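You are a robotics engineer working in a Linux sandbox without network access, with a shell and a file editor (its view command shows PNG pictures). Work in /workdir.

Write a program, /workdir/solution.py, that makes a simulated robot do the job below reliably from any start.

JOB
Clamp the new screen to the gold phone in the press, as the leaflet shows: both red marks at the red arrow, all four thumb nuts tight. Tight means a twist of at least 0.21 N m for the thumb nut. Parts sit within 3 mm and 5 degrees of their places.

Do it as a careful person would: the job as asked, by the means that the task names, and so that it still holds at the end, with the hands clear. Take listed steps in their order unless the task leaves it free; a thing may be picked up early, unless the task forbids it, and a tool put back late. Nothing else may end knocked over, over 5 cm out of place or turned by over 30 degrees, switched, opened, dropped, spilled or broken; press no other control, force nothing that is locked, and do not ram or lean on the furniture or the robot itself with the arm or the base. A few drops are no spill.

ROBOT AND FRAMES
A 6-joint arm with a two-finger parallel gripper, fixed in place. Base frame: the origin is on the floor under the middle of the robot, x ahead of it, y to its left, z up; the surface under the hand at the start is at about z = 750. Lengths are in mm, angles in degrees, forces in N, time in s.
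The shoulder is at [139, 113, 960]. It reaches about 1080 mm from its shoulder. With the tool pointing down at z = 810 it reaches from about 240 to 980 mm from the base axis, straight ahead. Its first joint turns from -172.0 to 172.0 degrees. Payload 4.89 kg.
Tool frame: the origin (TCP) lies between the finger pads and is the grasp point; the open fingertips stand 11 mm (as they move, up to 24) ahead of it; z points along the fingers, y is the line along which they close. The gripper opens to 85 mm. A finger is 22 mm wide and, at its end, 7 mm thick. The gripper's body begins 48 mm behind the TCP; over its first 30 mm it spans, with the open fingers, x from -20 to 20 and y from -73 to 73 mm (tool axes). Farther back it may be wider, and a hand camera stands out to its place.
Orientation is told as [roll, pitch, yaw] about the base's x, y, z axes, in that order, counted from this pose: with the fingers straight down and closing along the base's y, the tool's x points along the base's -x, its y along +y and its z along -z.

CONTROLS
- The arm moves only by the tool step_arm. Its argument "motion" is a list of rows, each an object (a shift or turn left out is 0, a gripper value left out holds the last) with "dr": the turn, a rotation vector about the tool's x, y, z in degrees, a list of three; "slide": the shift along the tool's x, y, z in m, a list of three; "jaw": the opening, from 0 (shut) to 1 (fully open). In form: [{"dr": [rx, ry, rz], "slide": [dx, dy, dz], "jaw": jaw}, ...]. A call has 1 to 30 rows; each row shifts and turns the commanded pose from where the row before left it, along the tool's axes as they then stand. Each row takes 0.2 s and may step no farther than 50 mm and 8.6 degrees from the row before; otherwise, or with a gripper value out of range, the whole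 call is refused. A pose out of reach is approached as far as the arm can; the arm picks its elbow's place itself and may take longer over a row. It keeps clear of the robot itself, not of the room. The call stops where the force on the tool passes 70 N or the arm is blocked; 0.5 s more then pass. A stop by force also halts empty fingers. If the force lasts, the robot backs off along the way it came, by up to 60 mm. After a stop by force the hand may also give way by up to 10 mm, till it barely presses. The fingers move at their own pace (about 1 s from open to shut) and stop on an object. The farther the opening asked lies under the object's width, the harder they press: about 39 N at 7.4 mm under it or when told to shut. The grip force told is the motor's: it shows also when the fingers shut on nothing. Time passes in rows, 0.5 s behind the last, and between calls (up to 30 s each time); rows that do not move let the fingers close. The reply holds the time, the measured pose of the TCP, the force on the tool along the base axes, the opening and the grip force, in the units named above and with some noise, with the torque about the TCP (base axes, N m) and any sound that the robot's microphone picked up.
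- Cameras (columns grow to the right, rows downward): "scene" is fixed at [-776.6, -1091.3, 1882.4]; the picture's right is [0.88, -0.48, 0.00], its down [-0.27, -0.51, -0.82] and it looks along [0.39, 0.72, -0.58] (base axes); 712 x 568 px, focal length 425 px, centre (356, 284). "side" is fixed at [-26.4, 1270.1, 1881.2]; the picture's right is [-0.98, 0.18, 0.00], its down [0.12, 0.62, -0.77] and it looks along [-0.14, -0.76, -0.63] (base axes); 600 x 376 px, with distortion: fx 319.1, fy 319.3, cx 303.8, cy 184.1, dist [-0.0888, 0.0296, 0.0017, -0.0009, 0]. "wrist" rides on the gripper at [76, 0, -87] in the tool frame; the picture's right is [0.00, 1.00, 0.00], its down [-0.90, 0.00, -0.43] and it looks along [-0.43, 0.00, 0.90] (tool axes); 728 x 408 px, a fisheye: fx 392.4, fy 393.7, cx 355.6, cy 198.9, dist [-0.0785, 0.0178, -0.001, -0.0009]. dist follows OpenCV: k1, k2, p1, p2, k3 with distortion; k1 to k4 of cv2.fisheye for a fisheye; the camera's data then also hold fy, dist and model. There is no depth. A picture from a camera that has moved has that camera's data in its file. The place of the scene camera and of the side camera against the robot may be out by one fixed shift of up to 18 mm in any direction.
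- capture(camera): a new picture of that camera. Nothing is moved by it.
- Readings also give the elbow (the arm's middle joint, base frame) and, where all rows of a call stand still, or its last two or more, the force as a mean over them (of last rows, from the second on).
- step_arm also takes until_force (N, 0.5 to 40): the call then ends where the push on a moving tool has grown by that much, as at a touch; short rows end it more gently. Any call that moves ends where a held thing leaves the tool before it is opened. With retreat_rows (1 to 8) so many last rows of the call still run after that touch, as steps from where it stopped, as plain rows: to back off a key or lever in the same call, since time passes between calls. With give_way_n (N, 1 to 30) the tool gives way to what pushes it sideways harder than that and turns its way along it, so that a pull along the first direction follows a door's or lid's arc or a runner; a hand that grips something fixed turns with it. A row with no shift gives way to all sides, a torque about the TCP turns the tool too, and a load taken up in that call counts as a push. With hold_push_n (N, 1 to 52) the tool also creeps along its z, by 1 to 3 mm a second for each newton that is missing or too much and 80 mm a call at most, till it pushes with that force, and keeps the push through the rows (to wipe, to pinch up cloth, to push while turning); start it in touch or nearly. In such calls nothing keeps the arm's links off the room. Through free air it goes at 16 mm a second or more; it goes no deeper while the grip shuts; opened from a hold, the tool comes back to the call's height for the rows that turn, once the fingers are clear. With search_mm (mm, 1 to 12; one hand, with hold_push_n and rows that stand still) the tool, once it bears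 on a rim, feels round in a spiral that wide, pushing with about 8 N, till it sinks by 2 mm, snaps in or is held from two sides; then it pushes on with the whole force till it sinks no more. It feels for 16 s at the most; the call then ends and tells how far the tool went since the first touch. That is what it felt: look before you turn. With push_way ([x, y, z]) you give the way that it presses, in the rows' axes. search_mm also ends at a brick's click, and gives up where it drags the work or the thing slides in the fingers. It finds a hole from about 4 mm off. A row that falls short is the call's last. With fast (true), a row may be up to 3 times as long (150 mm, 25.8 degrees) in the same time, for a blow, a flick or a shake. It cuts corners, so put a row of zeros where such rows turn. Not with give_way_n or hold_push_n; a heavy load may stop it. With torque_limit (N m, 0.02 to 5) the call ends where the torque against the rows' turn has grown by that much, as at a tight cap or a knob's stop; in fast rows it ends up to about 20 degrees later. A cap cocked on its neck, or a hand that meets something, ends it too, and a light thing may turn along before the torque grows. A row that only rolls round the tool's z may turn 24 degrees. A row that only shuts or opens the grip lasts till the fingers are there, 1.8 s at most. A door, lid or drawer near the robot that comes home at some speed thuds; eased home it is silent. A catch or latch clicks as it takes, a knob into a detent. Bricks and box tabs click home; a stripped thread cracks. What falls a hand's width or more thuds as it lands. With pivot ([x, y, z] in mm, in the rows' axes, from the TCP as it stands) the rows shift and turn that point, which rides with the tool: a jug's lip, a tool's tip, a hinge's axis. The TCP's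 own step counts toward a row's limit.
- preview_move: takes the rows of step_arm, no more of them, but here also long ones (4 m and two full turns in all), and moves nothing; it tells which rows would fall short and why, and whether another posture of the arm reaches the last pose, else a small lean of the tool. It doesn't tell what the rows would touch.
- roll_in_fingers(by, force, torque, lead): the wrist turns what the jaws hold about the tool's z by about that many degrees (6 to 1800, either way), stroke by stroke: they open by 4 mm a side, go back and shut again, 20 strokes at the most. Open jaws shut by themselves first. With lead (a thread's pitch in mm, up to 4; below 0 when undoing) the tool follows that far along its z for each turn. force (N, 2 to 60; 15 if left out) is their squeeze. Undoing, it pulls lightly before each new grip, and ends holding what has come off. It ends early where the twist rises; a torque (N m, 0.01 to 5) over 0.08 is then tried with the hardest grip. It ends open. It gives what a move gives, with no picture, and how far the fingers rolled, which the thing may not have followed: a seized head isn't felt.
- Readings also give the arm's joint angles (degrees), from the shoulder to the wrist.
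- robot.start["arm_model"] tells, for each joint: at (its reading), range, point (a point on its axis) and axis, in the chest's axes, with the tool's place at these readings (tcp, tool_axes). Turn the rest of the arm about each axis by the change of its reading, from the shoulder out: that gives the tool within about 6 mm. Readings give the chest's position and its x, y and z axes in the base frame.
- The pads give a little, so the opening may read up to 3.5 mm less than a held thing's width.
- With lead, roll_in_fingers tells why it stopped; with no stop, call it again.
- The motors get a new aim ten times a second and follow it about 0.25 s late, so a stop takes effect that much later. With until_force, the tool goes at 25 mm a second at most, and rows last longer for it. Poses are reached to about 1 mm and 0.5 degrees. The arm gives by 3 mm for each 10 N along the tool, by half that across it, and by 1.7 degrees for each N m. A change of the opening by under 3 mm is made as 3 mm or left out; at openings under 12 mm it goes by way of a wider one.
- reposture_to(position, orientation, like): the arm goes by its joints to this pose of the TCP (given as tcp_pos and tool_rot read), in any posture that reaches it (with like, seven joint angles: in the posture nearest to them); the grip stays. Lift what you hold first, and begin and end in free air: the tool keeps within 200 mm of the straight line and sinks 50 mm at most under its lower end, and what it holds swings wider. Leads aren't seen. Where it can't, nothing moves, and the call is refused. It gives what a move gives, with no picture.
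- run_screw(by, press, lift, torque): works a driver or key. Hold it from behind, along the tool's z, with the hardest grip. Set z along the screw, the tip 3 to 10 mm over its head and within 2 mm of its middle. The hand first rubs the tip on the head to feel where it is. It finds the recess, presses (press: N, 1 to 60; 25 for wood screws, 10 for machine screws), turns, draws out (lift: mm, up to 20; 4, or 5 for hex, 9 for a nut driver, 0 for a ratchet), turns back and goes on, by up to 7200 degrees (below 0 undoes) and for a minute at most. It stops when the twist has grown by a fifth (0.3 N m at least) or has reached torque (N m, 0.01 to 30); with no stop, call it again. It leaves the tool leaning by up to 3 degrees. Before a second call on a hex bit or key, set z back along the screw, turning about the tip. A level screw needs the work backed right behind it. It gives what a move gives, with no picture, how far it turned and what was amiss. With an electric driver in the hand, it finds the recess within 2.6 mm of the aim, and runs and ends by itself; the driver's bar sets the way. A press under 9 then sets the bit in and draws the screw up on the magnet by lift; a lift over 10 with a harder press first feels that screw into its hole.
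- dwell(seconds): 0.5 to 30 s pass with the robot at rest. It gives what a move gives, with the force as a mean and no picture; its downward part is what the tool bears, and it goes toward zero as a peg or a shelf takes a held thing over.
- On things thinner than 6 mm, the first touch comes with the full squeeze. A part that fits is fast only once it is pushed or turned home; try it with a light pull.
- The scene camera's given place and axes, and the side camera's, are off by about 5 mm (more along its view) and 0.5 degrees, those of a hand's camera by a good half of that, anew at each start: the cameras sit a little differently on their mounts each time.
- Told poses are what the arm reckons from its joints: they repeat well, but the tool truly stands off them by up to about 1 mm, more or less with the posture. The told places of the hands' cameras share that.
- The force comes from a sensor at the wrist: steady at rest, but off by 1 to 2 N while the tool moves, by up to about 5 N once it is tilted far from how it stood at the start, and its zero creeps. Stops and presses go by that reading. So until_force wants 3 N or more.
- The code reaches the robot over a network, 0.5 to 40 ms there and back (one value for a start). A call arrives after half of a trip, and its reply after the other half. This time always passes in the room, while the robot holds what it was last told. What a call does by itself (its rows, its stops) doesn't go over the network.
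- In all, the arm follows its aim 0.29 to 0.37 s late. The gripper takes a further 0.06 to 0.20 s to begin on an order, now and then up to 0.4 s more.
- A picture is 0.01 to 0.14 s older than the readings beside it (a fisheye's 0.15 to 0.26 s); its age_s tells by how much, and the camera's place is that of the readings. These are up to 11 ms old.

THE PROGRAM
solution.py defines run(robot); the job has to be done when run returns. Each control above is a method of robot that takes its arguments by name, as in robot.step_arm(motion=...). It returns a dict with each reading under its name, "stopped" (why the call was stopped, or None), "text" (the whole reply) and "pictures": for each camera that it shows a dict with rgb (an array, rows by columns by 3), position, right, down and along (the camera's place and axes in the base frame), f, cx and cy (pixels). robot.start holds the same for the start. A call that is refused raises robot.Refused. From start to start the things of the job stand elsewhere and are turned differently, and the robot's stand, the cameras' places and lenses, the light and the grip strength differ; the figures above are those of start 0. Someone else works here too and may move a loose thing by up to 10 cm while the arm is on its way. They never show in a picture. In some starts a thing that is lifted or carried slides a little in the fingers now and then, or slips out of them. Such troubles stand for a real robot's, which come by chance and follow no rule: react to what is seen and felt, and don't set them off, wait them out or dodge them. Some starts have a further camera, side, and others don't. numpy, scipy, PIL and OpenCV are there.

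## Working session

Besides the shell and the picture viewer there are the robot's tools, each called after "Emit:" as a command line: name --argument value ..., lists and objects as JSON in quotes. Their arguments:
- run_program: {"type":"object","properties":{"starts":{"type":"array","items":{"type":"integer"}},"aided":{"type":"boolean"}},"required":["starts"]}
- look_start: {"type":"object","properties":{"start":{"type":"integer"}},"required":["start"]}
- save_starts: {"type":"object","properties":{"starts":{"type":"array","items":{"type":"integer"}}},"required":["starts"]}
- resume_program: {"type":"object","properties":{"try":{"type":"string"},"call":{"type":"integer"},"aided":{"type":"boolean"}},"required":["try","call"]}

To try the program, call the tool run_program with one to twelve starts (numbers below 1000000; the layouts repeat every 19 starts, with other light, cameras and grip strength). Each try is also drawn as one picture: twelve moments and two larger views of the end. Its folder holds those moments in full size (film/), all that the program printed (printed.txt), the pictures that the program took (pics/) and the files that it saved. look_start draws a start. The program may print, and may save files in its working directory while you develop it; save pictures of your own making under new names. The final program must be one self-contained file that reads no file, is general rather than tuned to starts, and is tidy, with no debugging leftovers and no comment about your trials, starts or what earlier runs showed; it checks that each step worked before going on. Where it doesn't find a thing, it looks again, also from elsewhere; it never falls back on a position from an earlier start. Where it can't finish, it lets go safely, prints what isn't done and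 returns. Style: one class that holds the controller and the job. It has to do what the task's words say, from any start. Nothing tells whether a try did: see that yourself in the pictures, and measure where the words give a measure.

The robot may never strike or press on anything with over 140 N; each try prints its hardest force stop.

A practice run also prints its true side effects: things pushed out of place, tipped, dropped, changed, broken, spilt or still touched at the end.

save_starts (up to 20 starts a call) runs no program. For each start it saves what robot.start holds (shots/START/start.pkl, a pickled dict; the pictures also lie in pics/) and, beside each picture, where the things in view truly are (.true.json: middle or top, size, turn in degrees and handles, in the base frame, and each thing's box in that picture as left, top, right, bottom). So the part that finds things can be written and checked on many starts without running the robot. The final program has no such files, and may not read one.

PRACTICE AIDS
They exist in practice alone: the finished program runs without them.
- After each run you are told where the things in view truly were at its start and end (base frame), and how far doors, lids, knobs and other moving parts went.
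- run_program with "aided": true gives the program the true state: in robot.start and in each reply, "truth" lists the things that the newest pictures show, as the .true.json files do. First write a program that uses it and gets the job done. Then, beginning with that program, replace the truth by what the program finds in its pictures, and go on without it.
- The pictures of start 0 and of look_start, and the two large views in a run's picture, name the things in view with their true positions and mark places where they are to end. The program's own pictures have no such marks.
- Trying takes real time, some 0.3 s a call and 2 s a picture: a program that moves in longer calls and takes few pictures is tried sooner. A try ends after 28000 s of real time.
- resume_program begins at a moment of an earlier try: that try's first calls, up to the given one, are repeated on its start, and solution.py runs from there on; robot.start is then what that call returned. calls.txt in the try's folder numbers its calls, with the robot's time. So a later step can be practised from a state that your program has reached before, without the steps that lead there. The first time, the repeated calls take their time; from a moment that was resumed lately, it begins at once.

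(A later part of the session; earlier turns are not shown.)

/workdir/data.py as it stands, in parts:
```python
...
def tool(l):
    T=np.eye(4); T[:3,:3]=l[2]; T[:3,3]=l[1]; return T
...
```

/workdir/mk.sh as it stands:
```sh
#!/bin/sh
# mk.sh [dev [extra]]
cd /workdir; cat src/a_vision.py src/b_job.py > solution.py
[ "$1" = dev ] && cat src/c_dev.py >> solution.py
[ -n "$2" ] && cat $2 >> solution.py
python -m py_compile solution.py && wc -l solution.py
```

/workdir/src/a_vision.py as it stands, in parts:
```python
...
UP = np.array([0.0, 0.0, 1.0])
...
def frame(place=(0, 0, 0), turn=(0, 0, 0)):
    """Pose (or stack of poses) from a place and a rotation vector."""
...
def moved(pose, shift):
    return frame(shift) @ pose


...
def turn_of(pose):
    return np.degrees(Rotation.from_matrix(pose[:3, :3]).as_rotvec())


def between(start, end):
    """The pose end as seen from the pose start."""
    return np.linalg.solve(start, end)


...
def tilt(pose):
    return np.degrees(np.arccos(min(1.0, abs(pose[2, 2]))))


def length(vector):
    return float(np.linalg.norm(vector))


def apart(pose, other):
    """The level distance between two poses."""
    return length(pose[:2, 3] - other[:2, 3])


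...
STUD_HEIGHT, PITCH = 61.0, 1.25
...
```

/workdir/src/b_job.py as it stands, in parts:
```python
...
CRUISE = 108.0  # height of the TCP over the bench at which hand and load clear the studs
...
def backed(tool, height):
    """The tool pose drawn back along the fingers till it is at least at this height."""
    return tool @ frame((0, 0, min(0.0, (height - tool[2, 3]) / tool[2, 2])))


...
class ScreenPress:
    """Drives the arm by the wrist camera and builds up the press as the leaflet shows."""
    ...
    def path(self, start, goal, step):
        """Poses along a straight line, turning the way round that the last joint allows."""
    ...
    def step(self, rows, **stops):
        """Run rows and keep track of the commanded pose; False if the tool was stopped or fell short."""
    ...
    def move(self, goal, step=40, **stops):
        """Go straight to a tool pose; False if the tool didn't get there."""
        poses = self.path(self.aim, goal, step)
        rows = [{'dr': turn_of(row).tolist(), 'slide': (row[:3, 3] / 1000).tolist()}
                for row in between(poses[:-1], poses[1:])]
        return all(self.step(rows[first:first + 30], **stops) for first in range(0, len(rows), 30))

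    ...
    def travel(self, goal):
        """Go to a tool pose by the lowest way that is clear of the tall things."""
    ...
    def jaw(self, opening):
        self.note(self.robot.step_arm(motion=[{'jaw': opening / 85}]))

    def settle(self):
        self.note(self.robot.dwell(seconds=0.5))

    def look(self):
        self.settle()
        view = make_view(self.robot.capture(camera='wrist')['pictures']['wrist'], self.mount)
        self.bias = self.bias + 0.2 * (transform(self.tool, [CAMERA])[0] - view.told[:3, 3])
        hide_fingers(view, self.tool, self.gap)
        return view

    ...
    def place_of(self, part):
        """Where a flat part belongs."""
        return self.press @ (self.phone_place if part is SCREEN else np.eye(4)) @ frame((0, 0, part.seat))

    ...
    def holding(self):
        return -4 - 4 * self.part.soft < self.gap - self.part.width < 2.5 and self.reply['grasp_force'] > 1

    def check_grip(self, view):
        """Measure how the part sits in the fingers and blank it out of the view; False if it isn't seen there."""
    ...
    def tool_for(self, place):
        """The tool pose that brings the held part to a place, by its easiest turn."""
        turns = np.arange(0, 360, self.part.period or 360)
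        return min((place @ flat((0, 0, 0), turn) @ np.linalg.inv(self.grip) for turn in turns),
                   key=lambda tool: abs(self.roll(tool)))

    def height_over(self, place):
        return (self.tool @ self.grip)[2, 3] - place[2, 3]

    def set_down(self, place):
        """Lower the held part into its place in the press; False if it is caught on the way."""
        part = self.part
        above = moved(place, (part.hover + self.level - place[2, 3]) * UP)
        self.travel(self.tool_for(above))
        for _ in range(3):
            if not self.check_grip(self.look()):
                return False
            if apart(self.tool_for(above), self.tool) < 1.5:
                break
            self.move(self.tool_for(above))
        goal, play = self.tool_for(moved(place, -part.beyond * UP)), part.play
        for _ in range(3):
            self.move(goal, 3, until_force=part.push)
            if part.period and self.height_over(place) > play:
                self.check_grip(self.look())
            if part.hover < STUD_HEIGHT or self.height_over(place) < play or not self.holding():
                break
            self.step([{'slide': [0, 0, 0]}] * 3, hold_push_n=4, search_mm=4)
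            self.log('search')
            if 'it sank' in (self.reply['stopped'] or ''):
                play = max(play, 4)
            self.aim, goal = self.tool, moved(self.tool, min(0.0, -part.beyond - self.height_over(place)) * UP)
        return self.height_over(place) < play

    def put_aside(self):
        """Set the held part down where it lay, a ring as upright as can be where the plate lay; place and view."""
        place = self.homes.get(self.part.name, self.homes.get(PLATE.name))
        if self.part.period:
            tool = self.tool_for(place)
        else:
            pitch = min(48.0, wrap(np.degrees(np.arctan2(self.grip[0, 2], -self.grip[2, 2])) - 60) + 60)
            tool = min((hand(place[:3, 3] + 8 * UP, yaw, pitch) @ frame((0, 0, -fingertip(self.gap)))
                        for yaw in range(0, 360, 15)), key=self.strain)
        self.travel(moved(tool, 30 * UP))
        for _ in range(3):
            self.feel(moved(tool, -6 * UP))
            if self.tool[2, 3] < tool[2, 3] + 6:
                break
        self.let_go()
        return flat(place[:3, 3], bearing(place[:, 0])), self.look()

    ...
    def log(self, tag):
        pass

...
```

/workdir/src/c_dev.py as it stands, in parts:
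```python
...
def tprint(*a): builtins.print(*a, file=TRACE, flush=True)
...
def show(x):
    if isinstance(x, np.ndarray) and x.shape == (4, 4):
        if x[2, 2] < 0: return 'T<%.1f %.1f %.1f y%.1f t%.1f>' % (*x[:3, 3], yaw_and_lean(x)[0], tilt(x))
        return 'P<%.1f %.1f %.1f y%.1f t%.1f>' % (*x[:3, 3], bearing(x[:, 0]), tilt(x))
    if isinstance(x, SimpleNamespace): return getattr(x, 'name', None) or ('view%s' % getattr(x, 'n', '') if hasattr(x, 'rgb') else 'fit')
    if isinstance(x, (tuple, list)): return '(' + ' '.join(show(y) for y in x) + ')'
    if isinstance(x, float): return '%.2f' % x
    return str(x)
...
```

```bash
cd /workdir; sed 's/  */ /g' runs/033_start15/trace.txt | awk '/> lay/{p=1} /fit_flat .screen/{p=0} p' | grep -v "refine\|^ > \|track\|approach" | cut -c1-200 | head -48
```

```text
 check_grip -> True gap 59.2 f17 grip [ 0.57 0.04 18.87] [-0.1 0.25 -0.19] at P<679.9 -74.3 848.0 y-2.1 t0.2> TRUE[[682.0, -75.0] z[848.0, 857.0] y-2 t0] #20
 follow_press -> True P<676.5 -185.9 749.0 y-2.0 t0.0>TRUE[[678.0, -187.0] z[750.0, 811.0] y-2 t0]
 check_grip -> True gap 59.2 f18 grip [ 0.79 0.39 18.96] [-0.13 0.23 -0.17] at P<676.3 -185.3 781.0 y-2.1 t0.2> TRUE[[679.0, -186.0] z[781.0, 790.0] y-2 t0] #21
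 push False T<676.8 -185.9 794.5 y-1.9 t0.4> gap 59.2 TRUE[[679.0, -186.0] z[773.0, 786.0] y-2 t2]
 check_grip -> True gap 59.2 f18 grip [ 0.73 0.26 19.09] [-0.06 -1.22 -0.18] at P<676.0 -185.6 775.3 y-2.1 t1.1> TRUE[[678.0, -186.0] z[774.0, 786.0] y-2 t1] #22
 set_down (P<676.5 -185.9 764.4 y-2.0 t0.0>) -> False T<676.8 -185.9 794.4 y-1.9 t0.1> F[-0.5, 0.2, -0.3]TRUE[[678.0, -186.0] z[774.0, 786.0] y-2 t1]
 check_grip -> True gap 58.9 f18 grip [ 0.97 0.32 19.27] [-0.01 -1.25 -0.16] at P<681.7 -73.5 848.4 y-2.1 t0.2> TRUE[[684.0, -74.0] z[848.0, 858.0] y-2 t0] #23
 follow_press -> True P<676.5 -185.9 749.0 y-2.0 t0.0>TRUE[[678.0, -187.0] z[750.0, 811.0] y-2 t0]
 check_grip -> True gap 58.9 f18 grip [ 0.47 0.56 19.09] [ 0.02 -1.29 -0.15] at P<676.6 -186.0 781.3 y-2.0 t0.0> TRUE[[679.0, -187.0] z[781.0, 791.0] y-2 t0] #24
 push False T<676.9 -186.1 795.4 y-1.9 t1.3> gap 58.9 TRUE[[678.0, -187.0] z[774.0, 787.0] y-2 t2]
 check_grip -> True gap 58.9 f17 grip [ 0.33 0.13 19.01] [ 0.01 -3.06 -0.07] at P<677.1 -185.8 776.2 y-2.0 t1.8> TRUE[[679.0, -187.0] z[774.0, 787.0] y-2 t2] #25
 set_down (P<676.5 -185.9 764.4 y-2.0 t0.0>) -> False T<677.8 -186.0 795.2 y-1.9 t1.3> F[-0.7, 0.4, -1.3]TRUE[[679.0, -187.0] z[774.0, 787.0] y-2 t2]
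 check_grip -> True gap 58.9 f17 grip [ 0.48 -0.12 19.38] [-0.03 -3.03 -0.11] at P<684.8 -73.7 847.6 y-2.0 t0.1> TRUE[[687.0, -74.0] z[848.0, 857.0] y-2 t0] #26
 follow_press -> True P<676.5 -185.9 749.0 y-2.0 t0.0>TRUE[[678.0, -187.0] z[750.0, 811.0] y-2 t0]
 check_grip -> True gap 58.9 f18 grip [ 0.04 0.12 19.03] [-0.02 -3.03 -0.13] at P<677.2 -185.5 780.8 y-2.0 t0.1> TRUE[[679.0, -186.0] z[781.0, 790.0] y-2 t0] #27
 push False T<678.5 -185.8 796.5 y-1.9 t3.1> gap 58.9 TRUE[[679.0, -186.0] z[775.0, 788.0] y-2 t2]
 check_grip -> True gap 58.9 f18 grip [ 0.37 0. 18.94] [-0.1 -4.69 -0.1 ] at P<677.1 -185.8 777.2 y-2.0 t1.6> TRUE[[679.0, -186.0] z[775.0, 788.0] y-2 t2] #28
 set_down (P<676.5 -185.9 764.4 y-2.0 t0.0>) -> False T<678.5 -185.8 796.1 y-1.9 t3.1> F[-0.3, 0.6, 0.3]TRUE[[679.0, -186.0] z[775.0, 788.0] y-2 t2]
 feel (T<620.1 -61.4 778.1 y12.4 t4.7>) -> False T<620.2 -61.2 784.9 y12.4 t4.5> F[-0.3, 0.4, 1.7]TRUE[[620.0, -62.0] z[766.0, 775.0] y13 t0]
 put_aside () -> (P<618.2 -61.8 765.3 y12.3 t0.0> view29) 
 follow_press -> True P<676.5 -185.9 749.0 y-2.0 t0.0>TRUE[[678.0, -187.0] z[750.0, 811.0] y-2 t0]
 find_press_again () -> None 
 locate -> P<618.2 -61.5 765.5 y12.5 t0.1> TRUE[[620.0, -62.0] z[766.0, 775.0] y13 t0] #31
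 feel (T<618.2 -61.5 786.0 y12.5 t0.0>) -> True T<618.4 -61.9 786.0 y12.6 t0.1> F[-0.7, 0.6, 1.3]
 move (T<618.3 -61.7 798.0 y12.5 t0.1> 6) -> False T<618.0 -61.5 797.9 y12.6 t0.1>stopped in row 3: the held thing left the tool; the commanded pose is now the measured one
 check_grip -> False gap 54.1 f0 grip [ 0.13 0. 20.61] [0. 0. 0.] at P<618.0 -61.8 836.5 y12.6 t0.1> TRUE[[620.0, -62.0] z[766.0, 775.0] y13 t0] #32
 take -> False 
 locate -> P<618.1 -61.7 765.3 y12.6 t0.1> TRUE[[620.0, -62.0] z[766.0, 775.0] y13 t0] #33
 feel (T<618.1 -61.7 785.8 y12.6 t0.0>) -> True T<618.2 -61.8 785.9 y12.6 t0.1> F[0.5, 0.1, 1.2]
 check_grip -> True gap 58.9 f18 grip [ 0.62 0.35 20. ] [ 0.1 0.01 -0.08] at P<617.3 -61.6 836.5 y12.5 t0.3> TRUE[[620.0, -62.0] z[837.0, 846.0] y13 t0] #34
 take -> True 
 check_grip -> True gap 58.9 f18 grip [ 0.63 0.16 19.42] [ 0.08 0.03 -0.1 ] at P<680.3 -73.7 847.1 y-2.0 t0.3> TRUE[[683.0, -74.0] z[846.0, 857.0] y-2 t1] #35
 follow_press -> True P<676.5 -185.9 749.0 y-2.0 t0.0>TRUE[[678.0, -187.0] z[750.0, 811.0] y-2 t0]
 check_grip -> True gap 58.9 f18 grip [ 0.65 0.39 20.03] [ 0.15 0.07 -0.07] at P<676.6 -185.2 780.4 y-2.0 t0.1> TRUE[[679.0, -186.0] z[780.0, 790.0] y-2 t0] #36
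 push False T<677.4 -185.5 796.7 y-1.9 t0.1> gap 58.9 TRUE[[679.0, -186.0] z[775.0, 788.0] y-2 t2]
 check_grip -> True gap 58.9 f18 grip [ 0.72 0.09 19.51] [ 0.13 -1.67 -0.09] at P<676.7 -185.6 777.3 y-2.0 t1.9> TRUE[[679.0, -186.0] z[775.0, 789.0] y-2 t2] #37
 set_down (P<676.5 -185.9 764.4 y-2.0 t0.0>) -> False T<677.4 -185.6 796.8 y-1.9 t0.3> F[-0.3, 1.0, -0.2]TRUE[[679.0, -186.0] z[775.0, 789.0] y-2 t2]
 check_grip -> True gap 58.9 f17 grip [ 0.44 0.21 19.75] [ 0.11 -1.67 -0.01] at P<682.9 -73.6 847.6 y-2.0 t0.0> TRUE[[685.0, -74.0] z[848.0, 857.0] y-2 t0] #38
 follow_press -> True P<676.5 -185.9 749.0 y-2.0 t0.0>TRUE[[678.0, -187.0] z[750.0, 811.0] y-2 t0]
 check_grip -> True gap 58.9 f18 grip [ 0.46 0.34 19.78] [ 0.12 -1.68 -0.12] at P<676.2 -185.7 781.3 y-2.0 t0.0> TRUE[[678.0, -187.0] z[781.0, 791.0] y-2 t0] #39
 push False T<677.1 -186.2 785.7 y-1.9 t1.8> gap 58.9 TRUE[[678.0, -187.0] z[766.0, 775.0] y-2 t0]
 set_down (P<676.5 -185.9 764.4 y-2.0 t0.0>) -> True T<677.1 -186.2 785.7 y-1.9 t1.8> F[0.3, 0.3, 1.0]TRUE[[678.0, -187.0] z[766.0, 775.0] y-2 t0]
 follow_press -> True P<676.3 -185.7 749.0 y-2.0 t0.0>TRUE[[678.0, -187.0] z[750.0, 811.0] y-2 t0]
 check_grip -> True gap 54.4 f21 grip [ 0.24 0.16 18.21] [-0.14 -0.25 -0. ] at P<680.4 -77.5 848.9 y-2.1 t0.5> TRUE[[682.0, -78.0] z[850.0, 853.0] y-2 t0] #43
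 follow_press -> True P<676.3 -185.7 749.0 y-2.0 t0.0>TRUE[[678.0, -187.0] z[750.0, 811.0] y-2 t0]
 check_grip -> True gap 54.4 f21 grip [ 0.24 0.16 18.21] [-0.14 -0.25 -0. ] at P<677.1 -185.5 785.3 y-2.1 t0.1> TRUE[[678.0, -186.0] z[786.0, 789.0] y-2 t0] #44
 push False T<677.5 -185.7 794.5 y-2.1 t0.2> gap 54.4 TRUE[[678.0, -186.0] z[777.0, 780.0] y-2 t0]
 set_down (P<676.7 -186.0 771.5 y-2.0 t0.0>) -> True T<677.5 -185.7 794.5 y-2.1 t0.2> F[0.5, 0.5, 1.9]TRUE[[678.0, -186.0] z[777.0, 780.0] y-2 t0]
```

```bash
cd /workdir; sed 's/  */ /g' runs/033_start13/trace.txt | awk '/fit_flat .foam/{p=1} /fit_flat .pressure/{p=0} p' | grep -v "refine\|^ > \|track\|approach" | cut -c1-200 | head -30;  sed 's/  */ /g' runs/033_start21/trace.txt | awk '/fit_flat .screen/{p=1} /fit_flat .foam/{p=0} p' | grep -v "refine\|^ > \|track\|approach" | cut -c1-200 | head -10
```

```text
> fit_flat (foam pad) t=167
 sightings (foam pad) -> ((P<652.2 -87.0 765.7 y98.0 t0.0> view3)) 
 locate -> P<653.6 -87.7 765.1 y98.3 t0.4> TRUE[[653.0, -88.0] z[766.0, 774.0] y98 t0] #31
 feel (T<653.6 -87.7 785.7 y-81.7 t0.0>) -> True T<654.1 -88.3 785.1 y-81.8 t0.2> F[0.5, -0.1, 0.7]
 check_grip -> False gap 50.4 f4 grip [ 0.56 0.15 20.17] [-0. 0.28 -0.15] at P<654.3 -87.4 837.4 y98.1 t0.2> TRUE[[654.0, -88.0] z[838.0, 846.0] y98 t0] #32
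 take -> False 
 locate -> P<654.8 -88.3 765.1 y98.9 t0.5> TRUE[[654.0, -88.0] z[766.0, 774.0] y99 t0] #33
 feel (T<654.8 -88.3 785.7 y-81.1 t0.0>) -> True T<655.3 -88.0 785.9 y-81.0 t0.2> F[0.4, -0.4, 0.8]
 take -> False 
 locate -> P<655.2 -88.0 765.4 y99.0 t0.2> TRUE[[655.0, -88.0] z[766.0, 774.0] y99 t0] #34
 feel (T<655.2 -88.0 786.0 y-81.0 t0.0>) -> True T<655.2 -88.1 786.3 y-81.0 t0.2> F[0.4, -0.2, 1.4]
 take -> False 
 sightings (foam pad) -> ((P<655.3 -87.8 765.7 y98.4 t0.0> view38)) 
 locate -> P<655.6 -88.0 765.1 y99.0 t0.3> TRUE[[655.0, -88.0] z[766.0, 774.0] y99 t0] #43
 feel (T<655.6 -88.0 785.7 y-81.0 t0.0>) -> True T<655.5 -87.8 785.5 y-80.9 t0.1> F[0.0, -0.9, 0.8]
 check_grip -> True gap 51.2 f4 grip [-0.23 0.3 20.89] [-0.03 -0.25 -0.14] at P<655.7 -87.9 836.3 y99.0 t0.4> TRUE[[655.0, -88.0] z[837.0, 845.0] y99 t0] #44
 take -> True 
 check_grip -> True gap 51.2 f4 grip [-1.47 0.63 21.39] [-0.01 0.11 -0.03] at P<645.5 -194.5 845.8 y175.1 t0.5> TRUE[[644.0, -195.0] z[846.0, 856.0] y175 t0] #45
 follow_press -> True P<634.7 -305.6 749.7 y-5.0 t0.0>TRUE[[635.0, -306.0] z[750.0, 811.0] y-5 t0]
 check_grip -> True gap 51.2 f4 grip [ 0.48 0.48 20.56] [ 0.06 -0.34 -0.1 ] at P<632.9 -305.6 788.7 y175.0 t0.5> TRUE[[633.0, -306.0] z[789.0, 797.0] y175 t0] #46
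 check_grip -> True gap 51.2 f4 grip [-1.31 0.07 21.79] [ 0.15 0.27 -0.09] at P<637.2 -305.9 786.5 y175.0 t0.4> TRUE[[636.0, -306.0] z[788.0, 796.0] y175 t0] #47
 check_grip -> True gap 51.2 f4 grip [ 0.24 0.51 21.06] [ 0.17 -0.18 -0.12] at P<633.8 -304.7 788.2 y175.0 t0.5> TRUE[[634.0, -305.0] z[789.0, 797.0] y175 t0] #48
 push False T<634.5 -305.5 797.3 y-4.9 t0.2> gap 45.6 TRUE[[634.0, -306.0] z[776.0, 784.0] y175 t0]
 set_down (P<634.7 -305.6 774.8 y-5.0 t0.0>) -> True T<634.5 -305.5 797.3 y-4.9 t0.2> F[1.0, 0.6, 1.9]TRUE[[634.0, -306.0] z[776.0, 784.0] y175 t0]
 follow_press -> True P<634.7 -305.8 749.7 y-4.9 t0.0>TRUE[[635.0, -306.0] z[750.0, 811.0] y-5 t0]
> fit_flat (screen) t=118
 sightings (screen) -> ((P<518.5 203.4 766.5 y-5.9 t0.0> view3)) 
 locate -> P<517.9 204.5 766.9 y-5.3 t0.1> TRUE[[518.0, 204.0] z[766.0, 769.0] y-5 t0] #23
 feel (T<517.9 204.5 786.2 y-5.3 t0.0>) -> True T<517.9 203.8 787.0 y-5.3 t0.3> F[0.3, -0.2, 0.3]
 take -> False 
 locate -> P<517.8 200.5 766.2 y-5.1 t0.2> TRUE[[518.0, 200.0] z[766.0, 769.0] y-5 t0] #24
 feel (T<517.8 200.5 785.5 y-5.1 t0.0>) -> True T<518.1 200.5 784.8 y-4.9 t0.1> F[0.1, 0.2, 0.5]
 check_grip -> True gap 54.3 f18 grip [ 0.07 0.07 18.5 ] [-0. 0.07 0.01] at P<517.9 200.7 840.2 y-4.9 t0.0> TRUE[[518.0, 200.0] z[839.0, 842.0] y-5 t0] #25
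 take -> True 
 check_grip -> True gap 54.3 f18 grip [ 0.07 0.07 18.5 ] [-0. 0.07 0.01] at P<476.7 -69.2 849.8 y88.4 t0.3> TRUE[[477.0, -70.0] z[849.0, 852.0] y88 t0] #26
```

```bash
cd /workdir; python - <<'E'
s=open('src/b_job.py').read()
def rep(a,b,n=1):
    global s
    assert s.count(a)==n,(a,s.count(a)); s=s.replace(a,b)
rep("""        return -4 - 4 * self.part.soft < self.gap - self.part.width < 2.5 and self.reply['grasp_force'] > 1
""","""        return self.gap < self.part.width + 2.5 and self.reply['grasp_force'] > 1
""")
a=s.index("    def set_down"); b=s.index("    def put_aside")
s=s[:a]+'''    def line_up(self, place):
        """Bring the held part right over a place; False if it is no longer in the fingers."""
        above = moved(place, (self.part.hover + self.level - place[2, 3]) * UP)
        self.travel(self.tool_for(above))
        for _ in range(3):
            if not self.check_grip(self.look()):
                return False
            if apart(self.tool_for(above), self.tool) < 1.5:
                break
            self.move(self.tool_for(above))
        return True

    def lower(self, goal, place, play):
        """Push the held part gently toward a tool pose; True if it then stands within play of its place."""
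        self.move(goal, 3, until_force=self.part.push)
        if self.part.period and self.height_over(place) > play:
            self.check_grip(self.look())
        return self.height_over(place) < play

    def nest(self, place):
        """Lower the held part between the corner guides. If caught, shift it from its raised end, else aside."""
        for aside in (0.8, -1.6, 0):
            goal = self.tool_for(moved(place, -self.part.beyond * UP))
            self.move(moved(goal, (self.tool[2, 3] - goal[2, 3]) * UP))
            if self.lower(goal, place, self.part.play):
                return True
            if not self.holding():
                break
            pose = self.tool @ self.grip
            place = place @ frame((-np.sign(pose[2, 0]), 0, 0) if tilt(pose) > 0.6 else (0, aside, 0))
            self.move(moved(self.aim, 4 * UP))
        return False

    def slip_on(self, place):
        """Lower the held part over the studs, feeling round for the holes where it is caught."""
        goal, play = self.tool_for(moved(place, -self.part.beyond * UP)), self.part.play
        for _ in range(3):
            if self.lower(goal, place, play) or not self.holding():
                break
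            self.step([{'slide': [0, 0, 0]}] * 3, hold_push_n=4, search_mm=4)
            self.log('search')
            if 'it sank' in (self.reply['stopped'] or ''):
                play = max(play, 4)
            self.aim, goal = self.tool, moved(self.tool, min(0.0, -self.part.beyond - self.height_over(place)) * UP)
        return self.height_over(place) < play

    def set_down(self, place):
        """Lower the held part into its place in the press; False if it is caught on the way."""
        return self.line_up(place) and (self.nest if self.part.hover < STUD_HEIGHT else self.slip_on)(place)

'''+s[b:]
open('src/b_job.py','w').write(s)
E
cat > x_flat.py <<'E'

# dev: let every flat part fall once on its way
import random
_lay = ScreenPress.lay
DROPPED = set()
def lay(self):
    part = self.part
    if part.name not in DROPPED:
        DROPPED.add(part.name)
        over = backed(self.tool_for(self.place_of(part)), self.level + CRUISE + 10)
        aside = 65 + 0.8 * part.size[1]
        goal = sorted((over @ frame((0, y, 0)) for y in (-aside, aside)), key=lambda tool: abs(length(tool[:2, 3] - self.shoulder[:2]) - 450))[0]
        poses = self.path(self.aim, goal, 25)
        if random.random() < 0.35: poses = np.concatenate([poses, self.path(goal, over, 25)[1:]])
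        n = max(2, int(random.uniform(0.3, 1) * len(poses)))
        rows = [{'dr': turn_of(row).tolist(), 'slide': (row[:3, 3] / 1000).tolist()} for row in between(poses[:-1], poses[1:])][:min(30, n + 2)]
        rows[max(0, len(rows) - 3)]['jaw'] = (part.width + 6) / 85
        self.step(rows); self.settle(); self.jaw(part.squeeze)
        tprint('DROP', show(self.tool))
    return _lay(self)
ScreenPress.lay = lay
ScreenPress.fit_ring = lambda self, part, stud: None
ScreenPress.run_down = lambda self, stud, nut: None
ScreenPress.tighten = lambda self: None
E
./mk.sh dev x_flat.py
```

```text
1371 solution.py
```

Emit:
run_program --starts '[0,2,5,9,15,16]' --aided true

```text
start 0: the program ran to its end; ended at 241 s after 174 calls; force stops 0; side effects: none; picture: runs/034_start0/film.png
truly, at the start (base frame, mm): press base middle [605.0, -148.0, 781.0], turned -82.0 degrees; gold phone body middle [557.0, -7.0, 770.0], turned -85.0 degrees; new screen middle [549.0, 83.0, 767.0], turned -85.0 degrees; orange foam pad middle [677.0, 48.0, 770.0], turned 5.0 degrees; blue pressure plate middle [595.0, -302.0, 764.0], turned -90.0 degrees; yellow buffer middle [615.0, -394.0, 762.0], turned -26.0 degrees; yellow buffer middle [427.0, -110.0, 756.0], turned 132.0 degrees; yellow buffer middle [408.0, -249.0, 756.0], turned 0.0 degrees; thumb nut middle [511.0, -421.0, 763.0], turned 89.0 degrees; thumb nut middle [573.0, -454.0, 763.0], turned -90.0 degrees; thumb nut middle [630.0, -454.0, 763.0], turned -90.0 degrees; thumb nut middle [833.0, -491.0, 757.0], turned -172.0 degrees; ribbed plywood board middle [600.0, 42.0, 758.0], turned -85.0 degrees; plywood peg board middle [601.0, -427.0, 755.0], turned -90.0 degrees
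truly, at the end (base frame, mm): press base middle [605.0, -148.0, 781.0], turned -82.0 degrees; gold phone body middle [591.0, -41.0, 763.0], turned 92.0 degrees; new screen middle [549.0, 83.0, 767.0], turned -85.0 degrees; orange foam pad middle [677.0, 48.0, 770.0], turned 5.0 degrees; blue pressure plate middle [595.0, -302.0, 764.0], turned -90.0 degrees; thumb nut middle [511.0, -421.0, 763.0], turned 89.0 degrees; thumb nut middle [573.0, -454.0, 763.0], turned -90.0 degrees; thumb nut middle [630.0, -454.0, 763.0], turned -90.0 degrees; thumb nut middle [833.0, -491.0, 757.0], turned -172.0 degrees; grey cleaning caddy middle [466.0, 569.0, 766.0], turned -90.0 degrees; pink cloth middle [495.0, 258.0, 772.0], its own corners [[453.0, 358.0, 751.0], [455.0, 272.0, 751.0], [557.0, 158.0, 751.0], [561.0, 288.0, 751.0]], 24% lying open; caddy leaflet middle [816.0, 560.0, 883.0], turned -90.0 degrees; blue screen spray middle [553.0, 750.0, 802.0], turned -90.0 degrees; green swab tube middle [463.0, 750.0, 792.0], turned -90.0 degrees; yellow dust brush middle [378.0, 745.0, 799.0], turned -90.0 degrees
Not done: no phone could be found and taken up.
END t=241 real=274 cpu=52

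start 2: the program ran to its end; ended at 419 s after 317 calls; force stops 0; side effects: none; picture: runs/034_start2/film.png
truly, at the start (base frame, mm): press base middle [585.0, -73.0, 781.0], turned -2.0 degrees; gold phone body middle [510.0, 114.0, 770.0], turned -95.0 degrees; new screen middle [518.0, 204.0, 767.0], turned -95.0 degrees; orange foam pad middle [638.0, 147.0, 770.0], turned -5.0 degrees; blue pressure plate middle [342.0, -161.0, 764.0], turned 138.0 degrees; yellow buffer middle [436.0, -13.0, 756.0], turned 118.0 degrees; yellow buffer middle [621.0, -311.0, 762.0], turned 97.0 degrees; yellow buffer middle [507.0, -223.0, 756.0], turned 148.0 degrees; yellow buffer middle [662.0, -224.0, 756.0], turned -135.0 degrees; thumb nut middle [460.0, -376.0, 763.0], turned 19.0 degrees; thumb nut middle [533.0, -369.0, 763.0], turned -54.0 degrees; thumb nut middle [579.0, -354.0, 763.0], turned -90.0 degrees; thumb nut middle [697.0, -440.0, 757.0], turned 164.0 degrees; press leaflet middle [808.0, -21.0, 883.0], turned -88.0 degrees; ribbed plywood board middle [561.0, 154.0, 758.0], turned -95.0 degrees; plywood peg board middle [551.0, -327.0, 755.0], turned -90.0 degrees
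truly, at the end (base frame, mm): press base middle [585.0, -73.0, 781.0], turned -2.0 degrees; gold phone body middle [586.0, -72.0, 770.0], turned -2.0 degrees; new screen middle [494.0, 3.0, 751.0], turned -27.0 degrees; orange foam pad middle [638.0, 147.0, 770.0], turned -5.0 degrees; blue pressure plate middle [342.0, -161.0, 764.0], turned 138.0 degrees; yellow buffer middle [436.0, -13.0, 756.0], turned 118.0 degrees; yellow buffer middle [507.0, -223.0, 756.0], turned 148.0 degrees; yellow buffer middle [662.0, -224.0, 756.0], turned -135.0 degrees; thumb nut middle [460.0, -376.0, 763.0], turned 19.0 degrees; thumb nut middle [533.0, -369.0, 763.0], turned -54.0 degrees; thumb nut middle [579.0, -354.0, 763.0], turned -90.0 degrees; thumb nut middle [697.0, -440.0, 757.0], turned 164.0 degrees; ribbed plywood board middle [561.0, 154.0, 758.0], turned -95.0 degrees; press leaflet middle [808.0, -21.0, 883.0], turned -88.0 degrees; pink cloth middle [445.0, 358.0, 772.0], its own corners [[403.0, 458.0, 751.0], [405.0, 372.0, 751.0], [507.0, 258.0, 751.0], [511.0, 387.0, 751.0]], 24% lying open; plywood peg board middle [551.0, -327.0, 755.0], turned -90.0 degrees
Not done: no screen could be found and taken up.
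END t=420 real=412 cpu=73

start 5: the program ran to its end; ended at 380 s after 275 calls; force stops 0; side effects: none; picture: runs/034_start5/film.png
truly, at the start (base frame, mm): press base middle [565.0, -179.0, 781.0], turned 91.0 degrees; gold phone body middle [565.0, -45.0, 770.0], turned -99.0 degrees; new screen middle [578.0, 44.0, 767.0], turned -99.0 degrees; orange foam pad middle [695.0, -20.0, 770.0], turned -9.0 degrees; blue pressure plate middle [647.0, -354.0, 764.0], turned -91.0 degrees; yellow buffer middle [456.0, -310.0, 756.0], turned -169.0 degrees; yellow buffer middle [515.0, -366.0, 756.0], turned 75.0 degrees; yellow buffer middle [706.0, -145.0, 756.0], turned 92.0 degrees; yellow buffer middle [444.0, -477.0, 756.0], turned -78.0 degrees; thumb nut middle [378.0, -341.0, 757.0], turned -117.0 degrees; thumb nut middle [587.0, -447.0, 764.0], turned 108.0 degrees; thumb nut middle [630.0, -504.0, 763.0], turned -90.0 degrees; thumb nut middle [659.0, -456.0, 763.0], turned 12.0 degrees; ribbed plywood board middle [618.0, -8.0, 758.0], turned -99.0 degrees; pink cloth middle [495.0, 208.0, 772.0], its own corners [[453.0, 308.0, 751.0], [455.0, 222.0, 751.0], [557.0, 108.0, 751.0], [561.0, 238.0, 751.0]], 24% lying open
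truly, at the end (base frame, mm): press base middle [565.0, -179.0, 781.0], turned 91.0 degrees; gold phone body middle [566.0, -179.0, 770.0], turned 91.0 degrees; new screen middle [571.0, -20.0, 763.0], turned 163.0 degrees; orange foam pad middle [695.0, -20.0, 770.0], turned -9.0 degrees; blue pressure plate middle [647.0, -354.0, 764.0], turned -91.0 degrees; yellow buffer middle [456.0, -310.0, 756.0], turned -169.0 degrees; yellow buffer middle [706.0, -145.0, 756.0], turned 92.0 degrees; yellow buffer middle [444.0, -477.0, 756.0], turned -78.0 degrees; thumb nut middle [378.0, -341.0, 757.0], turned -117.0 degrees; thumb nut middle [587.0, -447.0, 764.0], turned 108.0 degrees; thumb nut middle [630.0, -504.0, 763.0], turned -90.0 degrees; thumb nut middle [659.0, -456.0, 763.0], turned 12.0 degrees; ribbed plywood board middle [618.0, -8.0, 758.0], turned -99.0 degrees; pink cloth middle [495.0, 208.0, 772.0], its own corners [[453.0, 308.0, 751.0], [455.0, 222.0, 751.0], [557.0, 108.0, 751.0], [561.0, 238.0, 751.0]], 24% lying open; press leaflet middle [871.0, -339.0, 883.0], turned -95.0 degrees
Not done: no screen could be found and taken up.
END t=380 real=377 cpu=70

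start 9: the program ran to its end; ended at 389 s after 311 calls; force stops 0; side effects: none; picture: runs/034_start9/film.png
truly, at the start (base frame, mm): press base middle [342.0, 575.0, 781.0], turned -1.0 degrees; gold phone body middle [205.0, 464.0, 770.0], turned -2.0 degrees; new screen middle [115.0, 466.0, 767.0], turned -2.0 degrees; orange foam pad middle [163.0, 590.0, 770.0], turned 88.0 degrees; blue pressure plate middle [479.0, 554.0, 764.0], turned -3.0 degrees; yellow buffer middle [635.0, 535.0, 762.0], turned 132.0 degrees; yellow buffer middle [597.0, 497.0, 762.0], turned -44.0 degrees; yellow buffer middle [444.0, 402.0, 756.0], turned -95.0 degrees; yellow buffer middle [518.0, 309.0, 756.0], turned -170.0 degrees; thumb nut middle [715.0, 418.0, 757.0], turned 119.0 degrees; thumb nut middle [659.0, 489.0, 763.0], turned -105.0 degrees; thumb nut middle [641.0, 577.0, 763.0], turned 1.0 degrees; thumb nut middle [534.0, 689.0, 757.0], turned 86.0 degrees; ribbed plywood board middle [161.0, 512.0, 758.0], turned -2.0 degrees; pink cloth middle [-58.0, 445.0, 772.0], its own corners [[-158.0, 403.0, 751.0], [-72.0, 405.0, 751.0], [42.0, 507.0, 751.0], [-87.0, 511.0, 751.0]], 24% lying open; press leaflet middle [386.0, 846.0, 883.0], turned -4.0 degrees
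truly, at the end (base frame, mm): press base middle [342.0, 575.0, 781.0], turned -1.0 degrees; gold phone body middle [342.0, 576.0, 770.0], turned -1.0 degrees; new screen middle [135.0, 518.0, 763.0], turned -11.0 degrees; orange foam pad middle [158.0, 607.0, 770.0], turned 79.0 degrees; blue pressure plate middle [479.0, 554.0, 764.0], turned -3.0 degrees; yellow buffer middle [635.0, 535.0, 762.0], turned 132.0 degrees; yellow buffer middle [597.0, 497.0, 762.0], turned -44.0 degrees; yellow buffer middle [444.0, 402.0, 756.0], turned -95.0 degrees; yellow buffer middle [518.0, 309.0, 756.0], turned -170.0 degrees; thumb nut middle [715.0, 418.0, 757.0], turned 119.0 degrees; thumb nut middle [659.0, 489.0, 763.0], turned -105.0 degrees; thumb nut middle [641.0, 577.0, 763.0], turned 1.0 degrees; thumb nut middle [534.0, 689.0, 757.0], turned 86.0 degrees; ribbed plywood board middle [143.0, 528.0, 758.0], turned -12.0 degrees; pink cloth middle [-58.0, 445.0, 772.0], its own corners [[-158.0, 403.0, 751.0], [-72.0, 405.0, 751.0], [42.0, 507.0, 751.0], [-87.0, 511.0, 751.0]], 24% lying open; press leaflet middle [386.0, 846.0, 883.0], turned -4.0 degrees
Not done: no screen could be found and taken up.
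END t=389 real=377 cpu=67

start 15: the program ran to its end; ended at 329 s after 244 calls; force stops 0; side effects: none; picture: runs/034_start15/film.png
truly, at the start (base frame, mm): press base middle [678.0, -187.0, 781.0], turned -92.0 degrees; gold phone body middle [620.0, -62.0, 770.0], turned -78.0 degrees; new screen middle [601.0, 26.0, 767.0], turned -78.0 degrees; orange foam pad middle [733.0, 8.0, 770.0], turned 12.0 degrees; blue pressure plate middle [649.0, -351.0, 764.0], turned -89.0 degrees; yellow buffer middle [775.0, -367.0, 756.0], turned 73.0 degrees; yellow buffer middle [576.0, -443.0, 762.0], turned -170.0 degrees; yellow buffer middle [548.0, -220.0, 756.0], turned -86.0 degrees; yellow buffer middle [515.0, -301.0, 756.0], turned 46.0 degrees; thumb nut middle [495.0, -544.0, 757.0], turned -15.0 degrees; thumb nut middle [589.0, -508.0, 763.0], turned 50.0 degrees; thumb nut middle [686.0, -521.0, 763.0], turned 31.0 degrees; thumb nut middle [801.0, -525.0, 757.0], turned -61.0 degrees
truly, at the end (base frame, mm): press base middle [678.0, -187.0, 781.0], turned -92.0 degrees; gold phone body middle [685.0, -92.0, 764.0], turned -86.0 degrees; new screen middle [601.0, 26.0, 767.0], turned -78.0 degrees; orange foam pad middle [720.0, 8.0, 770.0], turned 20.0 degrees; blue pressure plate middle [649.0, -351.0, 764.0], turned -89.0 degrees; yellow buffer middle [775.0, -367.0, 756.0], turned 73.0 degrees; yellow buffer middle [576.0, -443.0, 762.0], turned -170.0 degrees; yellow buffer middle [548.0, -220.0, 756.0], turned -86.0 degrees; yellow buffer middle [515.0, -301.0, 756.0], turned 46.0 degrees; thumb nut middle [495.0, -544.0, 757.0], turned -15.0 degrees; thumb nut middle [589.0, -508.0, 763.0], turned 50.0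 degrees; thumb nut middle [686.0, -521.0, 763.0], turned 31.0 degrees; thumb nut middle [801.0, -525.0, 757.0], turned -61.0 degrees; ribbed plywood board middle [656.0, -8.0, 758.0], turned -78.0 degrees; press leaflet middle [913.0, -220.0, 883.0], turned -90.0 degrees; plywood peg board middle [651.0, -477.0, 755.0], turned -90.0 degrees
Not done: no phone could be found and taken up.
END t=329 real=325 cpu=60

start 16: the program ran to its end; ended at 563 s after 423 calls; force stops 0; side effects: none; picture: runs/034_start16/film.png
truly, at the start (base frame, mm): press base middle [398.0, -180.0, 781.0], turned 11.0 degrees; gold phone body middle [577.0, -154.0, 770.0], turned -87.0 degrees; new screen middle [572.0, -64.0, 767.0], turned -87.0 degrees; orange foam pad middle [699.0, -101.0, 770.0], turned 3.0 degrees; blue pressure plate middle [584.0, -315.0, 764.0], turned -148.0 degrees; yellow buffer middle [804.0, -564.0, 756.0], turned -141.0 degrees; yellow buffer middle [403.0, -400.0, 756.0], turned 83.0 degrees; yellow buffer middle [846.0, -527.0, 756.0], turned 77.0 degrees; yellow buffer middle [460.0, -532.0, 756.0], turned -147.0 degrees; thumb nut middle [509.0, -507.0, 764.0], turned -162.0 degrees; thumb nut middle [580.0, -565.0, 763.0], turned -90.0 degrees; thumb nut middle [637.0, -565.0, 763.0], turned -90.0 degrees; thumb nut middle [716.0, -443.0, 757.0], turned -32.0 degrees; plywood peg board middle [609.0, -538.0, 755.0], turned -90.0 degrees; sim reader middle [561.0, -641.0, 765.0], turned -92.0 degrees
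truly, at the end (base frame, mm): press base middle [398.0, -180.0, 781.0], turned 11.0 degrees; gold phone body middle [398.0, -180.0, 770.0], turned 10.0 degrees; new screen middle [399.0, -180.0, 774.0], turned 11.0 degrees; orange foam pad middle [573.0, -139.0, 765.0], turned 5.0 degrees; blue pressure plate middle [584.0, -315.0, 764.0], turned -148.0 degrees; yellow buffer middle [804.0, -564.0, 756.0], turned -141.0 degrees; yellow buffer middle [403.0, -400.0, 756.0], turned 83.0 degrees; yellow buffer middle [846.0, -527.0, 756.0], turned 77.0 degrees; yellow buffer middle [460.0, -532.0, 756.0], turned -147.0 degrees; thumb nut middle [509.0, -507.0, 764.0], turned -162.0 degrees; thumb nut middle [580.0, -565.0, 763.0], turned -90.0 degrees; thumb nut middle [637.0, -565.0, 763.0], turned -90.0 degrees; thumb nut middle [716.0, -443.0, 757.0], turned -32.0 degrees; ribbed plywood board middle [621.0, -106.0, 758.0], turned -87.0 degrees; pink cloth middle [495.0, 158.0, 772.0], its own corners [[453.0, 258.0, 751.0], [455.0, 172.0, 751.0], [557.0, 58.0, 751.0], [561.0, 188.0, 751.0]], 24% lying open
Not done: the foam pad is not in its place.
END t=563 real=550 cpu=86
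```

```bash
cd /workdir; for s in 0 2 5 9 15 16; do echo "=== $s"; sed 's/  */ /g' runs/034_start$s/trace.txt | tac | awk '{print} /DROP/{exit}' | tac | grep -v "refine\|^ > \|track\|approach_f\|follow_p" | cut -c1-170 | head -17; done
```

```text
=== 0
DROP T<605.0 -149.1 867.6 y8.0 t0.3>
 check_grip -> False gap 54.3 f0 grip [ 0.05 0.15 20.12] [-0.01 0.2 -0.3 ] at P<589.5 -37.8 847.7 y7.8 t0.2> TRUE[[591.0, -41.0] z[750.0, 776.0] y-178 t163] #20
 locate -> None TRUE[[591.0, -41.0] z[750.0, 776.0] y-178 t163] #22
 sightings (phone) -> () 
 sightings (phone) -> () 
 sightings (phone) -> () 
=== 2
DROP T<481.1 -48.3 867.6 y80.7 t0.2>
 check_grip -> False gap 50.7 f0 grip [-0.43 0.24 18.36] [-0.16 0.19 -0.29] at P<477.5 -69.9 849.6 y88.1 t0.2> TRUE[[487.0, 6.0] z[750.0, 753.0] y63 t0] #41
 locate -> None TRUE[[487.0, 6.0] z[750.0, 753.0] y63 t0] #43
 sightings (screen) -> () 
 sightings (screen) -> ((P<487.3 5.0 749.2 y62.5 t0.0> view44)) 
 locate -> P<487.4 5.8 749.9 y63.1 t0.2> TRUE[[487.0, 6.0] z[750.0, 753.0] y63 t0] #52
 feel (T<487.4 5.8 769.7 y-116.9 t0.0>) -> True T<487.4 6.0 770.1 y-116.9 t0.1> F[-1.5, -1.1, 1.1]
 take -> False 
 locate -> P<493.6 2.4 749.8 y63.0 t0.3> TRUE[[494.0, 3.0] z[750.0, 753.0] y63 t0] #53
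 feel (T<493.6 2.4 769.7 y-117.0 t0.0>) -> False T<493.7 2.7 778.3 y-117.0 t0.4> F[-0.6, -0.7, -0.1]
 take -> False 
 locate -> P<493.8 2.4 749.5 y62.9 t0.1> TRUE[[494.0, 3.0] z[750.0, 753.0] y63 t0] #54
 feel (T<481.5 -21.6 769.7 y-117.1 t0.0>) -> False T<481.8 -21.6 777.9 y-117.0 t0.2> F[-0.5, -0.1, -0.2]
 take -> False 
 sightings (screen) -> ((P<493.6 2.3 749.2 y63.8 t0.0> view57)) 
 locate -> P<493.9 2.4 749.3 y63.0 t0.2> TRUE[[494.0, 3.0] z[750.0, 753.0] y63 t0] #76
 feel (T<506.2 26.5 769.7 y-117.0 t0.0>) -> False T<506.6 26.2 821.7 y-117.0 t0.1> F[-1.5, -0.5, 4.1]
=== 5
DROP T<567.7 -33.8 865.1 y-124.9 t0.4>
 check_grip -> False gap 50.8 f0 grip [ 1.1 0.62 19.75] [ 0.07 -0.1 -0.11] at P<564.2 -69.7 847.9 y-179.5 t0.2> TRUE[[571.0, -20.0] z[756.0, 769.0] y-107 t9] #31
 locate -> P<570.0 -20.9 762.9 y-106.5 t8.5> TRUE[[571.0, -20.0] z[756.0, 769.0] y-107 t9] #33
 locate -> P<570.0 -20.6 765.3 y-106.3 t0.1> TRUE[[571.0, -20.0] z[756.0, 769.0] y-107 t9] #34
 locate -> P<570.9 -20.1 760.7 y-106.5 t9.4> TRUE[[571.0, -20.0] z[756.0, 769.0] y-107 t9] #35
 locate -> P<569.8 -20.6 765.3 y-106.3 t0.3> TRUE[[571.0, -20.0] z[756.0, 769.0] y-107 t9] #36
 locate -> P<571.0 -20.2 760.0 y-106.5 t7.7> TRUE[[571.0, -20.0] z[756.0, 769.0] y-107 t9] #37
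 sightings (screen) -> () 
 sightings (screen) -> ((P<567.9 -24.5 765.6 y-106.4 t0.0> view38)) 
 locate -> P<571.0 -20.1 760.8 y-106.5 t8.9> TRUE[[571.0, -20.0] z[756.0, 769.0] y-107 t9] #46
 locate -> P<570.2 -20.6 764.9 y-106.3 t0.3> TRUE[[571.0, -20.0] z[756.0, 769.0] y-107 t9] #47
 locate -> P<570.8 -20.0 760.5 y-106.5 t8.2> TRUE[[571.0, -20.0] z[756.0, 769.0] y-107 t9] #48
 locate -> P<570.1 -20.6 765.2 y-106.3 t0.2> TRUE[[571.0, -20.0] z[756.0, 769.0] y-107 t9] #49
 locate -> P<570.9 -19.8 760.1 y-106.5 t8.0> TRUE[[571.0, -20.0] z[756.0, 769.0] y-107 t9] #50
 sightings (screen) -> ((P<568.6 -22.1 765.6 y-106.4 t0.0> view53)) 
 locate -> P<570.8 -19.9 760.8 y-106.5 t9.1> TRUE[[571.0, -20.0] z[756.0, 769.0] y-107 t9] #72
 locate -> P<569.9 -20.8 765.0 y-106.3 t0.2> TRUE[[571.0, -20.0] z[756.0, 769.0] y-107 t9] #73
=== 9
DROP T<198.9 544.3 863.5 y89.5 t0.2>
 check_grip -> False gap 50.9 f0 grip [-0.33 0.65 19.15] [ 0.11 0.07 -0.09] at P<232.8 576.9 847.6 y89.4 t0.2> TRUE[[158.0, 504.0] z[756.0, 779.0] y91 t9] #30
 locate -> None TRUE[[158.0, 504.0] z[756.0, 779.0] y91 t9] #32
 sightings (screen) -> () 
 sightings (screen) -> ((P<155.8 512.3 765.2 y94.1 t0.0> view34)) 
 locate -> P<156.6 504.1 765.8 y90.7 t8.5> TRUE[[158.0, 504.0] z[756.0, 779.0] y91 t9] #41
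 locate -> P<156.9 503.7 765.9 y90.7 t8.7> TRUE[[158.0, 504.0] z[756.0, 779.0] y91 t9] #42
 feel (T<157.7 500.9 784.9 y90.9 t8.7>) -> True T<158.1 500.9 785.1 y91.0 t8.7> F[-0.4, -0.3, -0.5]
 check_grip -> False gap 51.5 f0 grip [ 1.36 0. 22.09] [0. 0.23 0. ] at P<160.0 492.4 835.1 y90.8 t8.5> TRUE[[153.0, 507.0] z[756.0, 779.0] y89 t9] #43
 take -> False 
 locate -> P<151.5 506.8 765.9 y88.5 t9.0> TRUE[[153.0, 507.0] z[756.0, 779.0] y89 t9] #44
 feel (T<152.2 503.9 785.0 y88.7 t9.0>) -> True T<152.5 503.8 785.4 y88.7 t9.0> F[-0.7, -0.4, -0.5]
 check_grip -> False gap 51.5 f0 grip [ 1.3 0. 22.15] [0. 0.27 0. ] at P<154.2 494.5 835.0 y88.4 t8.8> TRUE[[149.0, 510.0] z[756.0, 779.0] y87 t9] #45
 take -> False 
 locate -> P<148.1 509.2 766.0 y86.9 t9.0> TRUE[[149.0, 510.0] z[756.0, 779.0] y87 t9] #46
 feel (T<148.8 506.3 785.1 y87.1 t9.0>) -> True T<148.7 506.7 785.1 y87.1 t8.9> F[-0.7, 0.0, 0.2]
 check_grip -> False gap 50.9 f0 grip [ 1.82 0. 22.43] [0. 0.05 0. ] at P<150.1 496.8 834.1 y86.9 t8.8> TRUE[[143.0, 514.0] z[756.0, 779.0] y85 t9] #47
=== 15
DROP T<677.9 -140.8 866.6 y-2.1 t0.2>
 check_grip -> False gap 54.4 f0 grip [-0.26 0.25 19.65] [ 0. 0.09 -0.01] at P<680.8 -73.8 846.5 y-2.1 t0.2> TRUE[[685.0, -92.0] z[750.0, 778.0] y4 t19] #20
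 locate -> P<683.0 -89.4 759.1 y3.8 t18.6> TRUE[[685.0, -92.0] z[750.0, 778.0] y4 t19] #22
 locate -> P<682.9 -89.8 759.5 y3.7 t18.9> TRUE[[685.0, -92.0] z[750.0, 778.0] y4 t19] #23
 feel (T<683.4 -96.4 778.9 y3.7 t18.9>) -> False T<683.3 -100.5 789.7 y3.9 t19.0> F[0.1, 0.4, 1.8]
 take -> False 
 locate -> P<683.0 -89.7 759.1 y3.8 t18.9> TRUE[[685.0, -92.0] z[750.0, 778.0] y4 t19] #24
 feel (T<683.5 -96.5 778.9 y3.7 t18.9>) -> False T<683.2 -100.6 789.6 y3.8 t18.6> F[0.1, 0.8, 2.2]
 take -> False 
 locate -> P<682.9 -89.5 758.8 y3.8 t19.0> TRUE[[685.0, -92.0] z[750.0, 778.0] y4 t19] #25
 feel (T<683.5 -96.4 778.9 y3.8 t19.0>) -> False T<683.6 -99.5 789.7 y3.8 t19.0> F[-0.2, 0.6, 1.6]
 take -> False 
 sightings (phone) -> () 
 sightings (phone) -> ((P<678.3 -91.9 764.7 y3.0 t0.0> view27)) 
 locate -> P<682.9 -89.1 758.7 y3.8 t19.8> TRUE[[685.0, -92.0] z[750.0, 778.0] y4 t19] #34
 locate -> P<682.9 -89.7 759.0 y3.8 t19.6> TRUE[[685.0, -92.0] z[750.0, 778.0] y4 t19] #35
 feel (T<683.5 -96.8 779.1 y3.8 t19.6>) -> False T<683.8 -99.9 789.6 y4.0 t19.3> F[-0.9, 0.8, 2.8]
=== 16
DROP T<508.9 -158.5 868.2 y-79.5 t0.4>
 check_grip -> False gap 49.7 f0 grip [ 0.5 0.32 21.02] [-0.06 -0.12 -0.02] at P<509.1 -158.0 847.2 y100.5 t0.5> TRUE[[573.0, -139.0] z[755.0, 775.0] y95 t5] #83
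 locate -> P<398.7 -179.6 768.0 y100.8 t0.1> TRUE[[573.0, -139.0] z[755.0, 775.0] y95 t5] #85
 feel (T<398.7 -179.6 788.6 y-79.2 t0.0>) -> True T<398.9 -180.0 787.7 y-79.0 t0.2> F[0.1, -0.2, -0.7]
 check_grip -> True gap 59.3 f36 grip [ 0.33 -0. 19.86] [ 0. -0.1 -0. ] at P<398.7 -179.5 838.4 y100.5 t0.1> TRUE[[573.0, -139.0] z[755.0, 775.0] y95 t5] #86
 take -> True 
 check_grip -> True gap 59.3 f36 grip [ 0.33 -0. 19.86] [ 0. -0.1 -0. ] at P<507.4 -158.8 847.9 y100.9 t0.2> TRUE[[573.0, -139.0] z[755.0, 775.0] y95 t5] #87
 check_grip -> True gap 59.3 f37 grip [ 0.33 -0. 19.86] [ 0. -0.1 -0. ] at P<398.5 -180.7 787.9 y101.0 t0.3> TRUE[[573.0, -139.0] z[755.0, 775.0] y95 t5] #88
 push True T<398.3 -180.1 791.8 y-79.5 t0.3> gap 59.3 TRUE[[573.0, -139.0] z[755.0, 775.0] y95 t5]
 set_down (P<398.1 -180.0 775.2 y100.8 t0.0>) -> True T<398.3 -180.1 791.8 y-79.5 t0.3> F[0.1, -0.4, -1.6]TRUE[[573.0, -139.0] z[755.0, 775.0] y95 t5]
 locate -> P<398.6 -179.8 768.3 y100.6 t0.9> TRUE[[573.0, -139.0] z[755.0, 775.0] y95 t5] #90
 feel (T<398.6 -179.8 788.8 y-79.4 t0.0>) -> True T<398.6 -179.9 788.5 y-79.5 t0.1> F[0.2, -0.1, -0.4]
 check_grip -> True gap 58.8 f34 grip [-0.41 0.43 22.24] [ 0.02 -0.15 0. ] at P<399.1 -179.9 835.9 y100.5 t0.1> TRUE[[573.0, -139.0] z[755.0, 775.0] y95 t5] #91
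 take -> True 
 check_grip -> True gap 58.8 f33 grip [-0.41 0.43 22.24] [ 0.02 -0.15 0. ] at P<508.7 -158.7 846.4 y100.9 t0.2> TRUE[[573.0, -139.0] z[755.0, 775.0] y95 t5] #92
 check_grip -> True gap 58.8 f33 grip [-0.41 0.43 22.24] [ 0.02 -0.15 0. ] at P<398.8 -180.5 788.5 y100.9 t0.2> TRUE[[573.0, -139.0] z[755.0, 775.0] y95 t5] #93
 push True T<398.2 -179.8 794.6 y-79.1 t0.1> gap 58.8 TRUE[[573.0, -139.0] z[755.0, 775.0] y95 t5]
```

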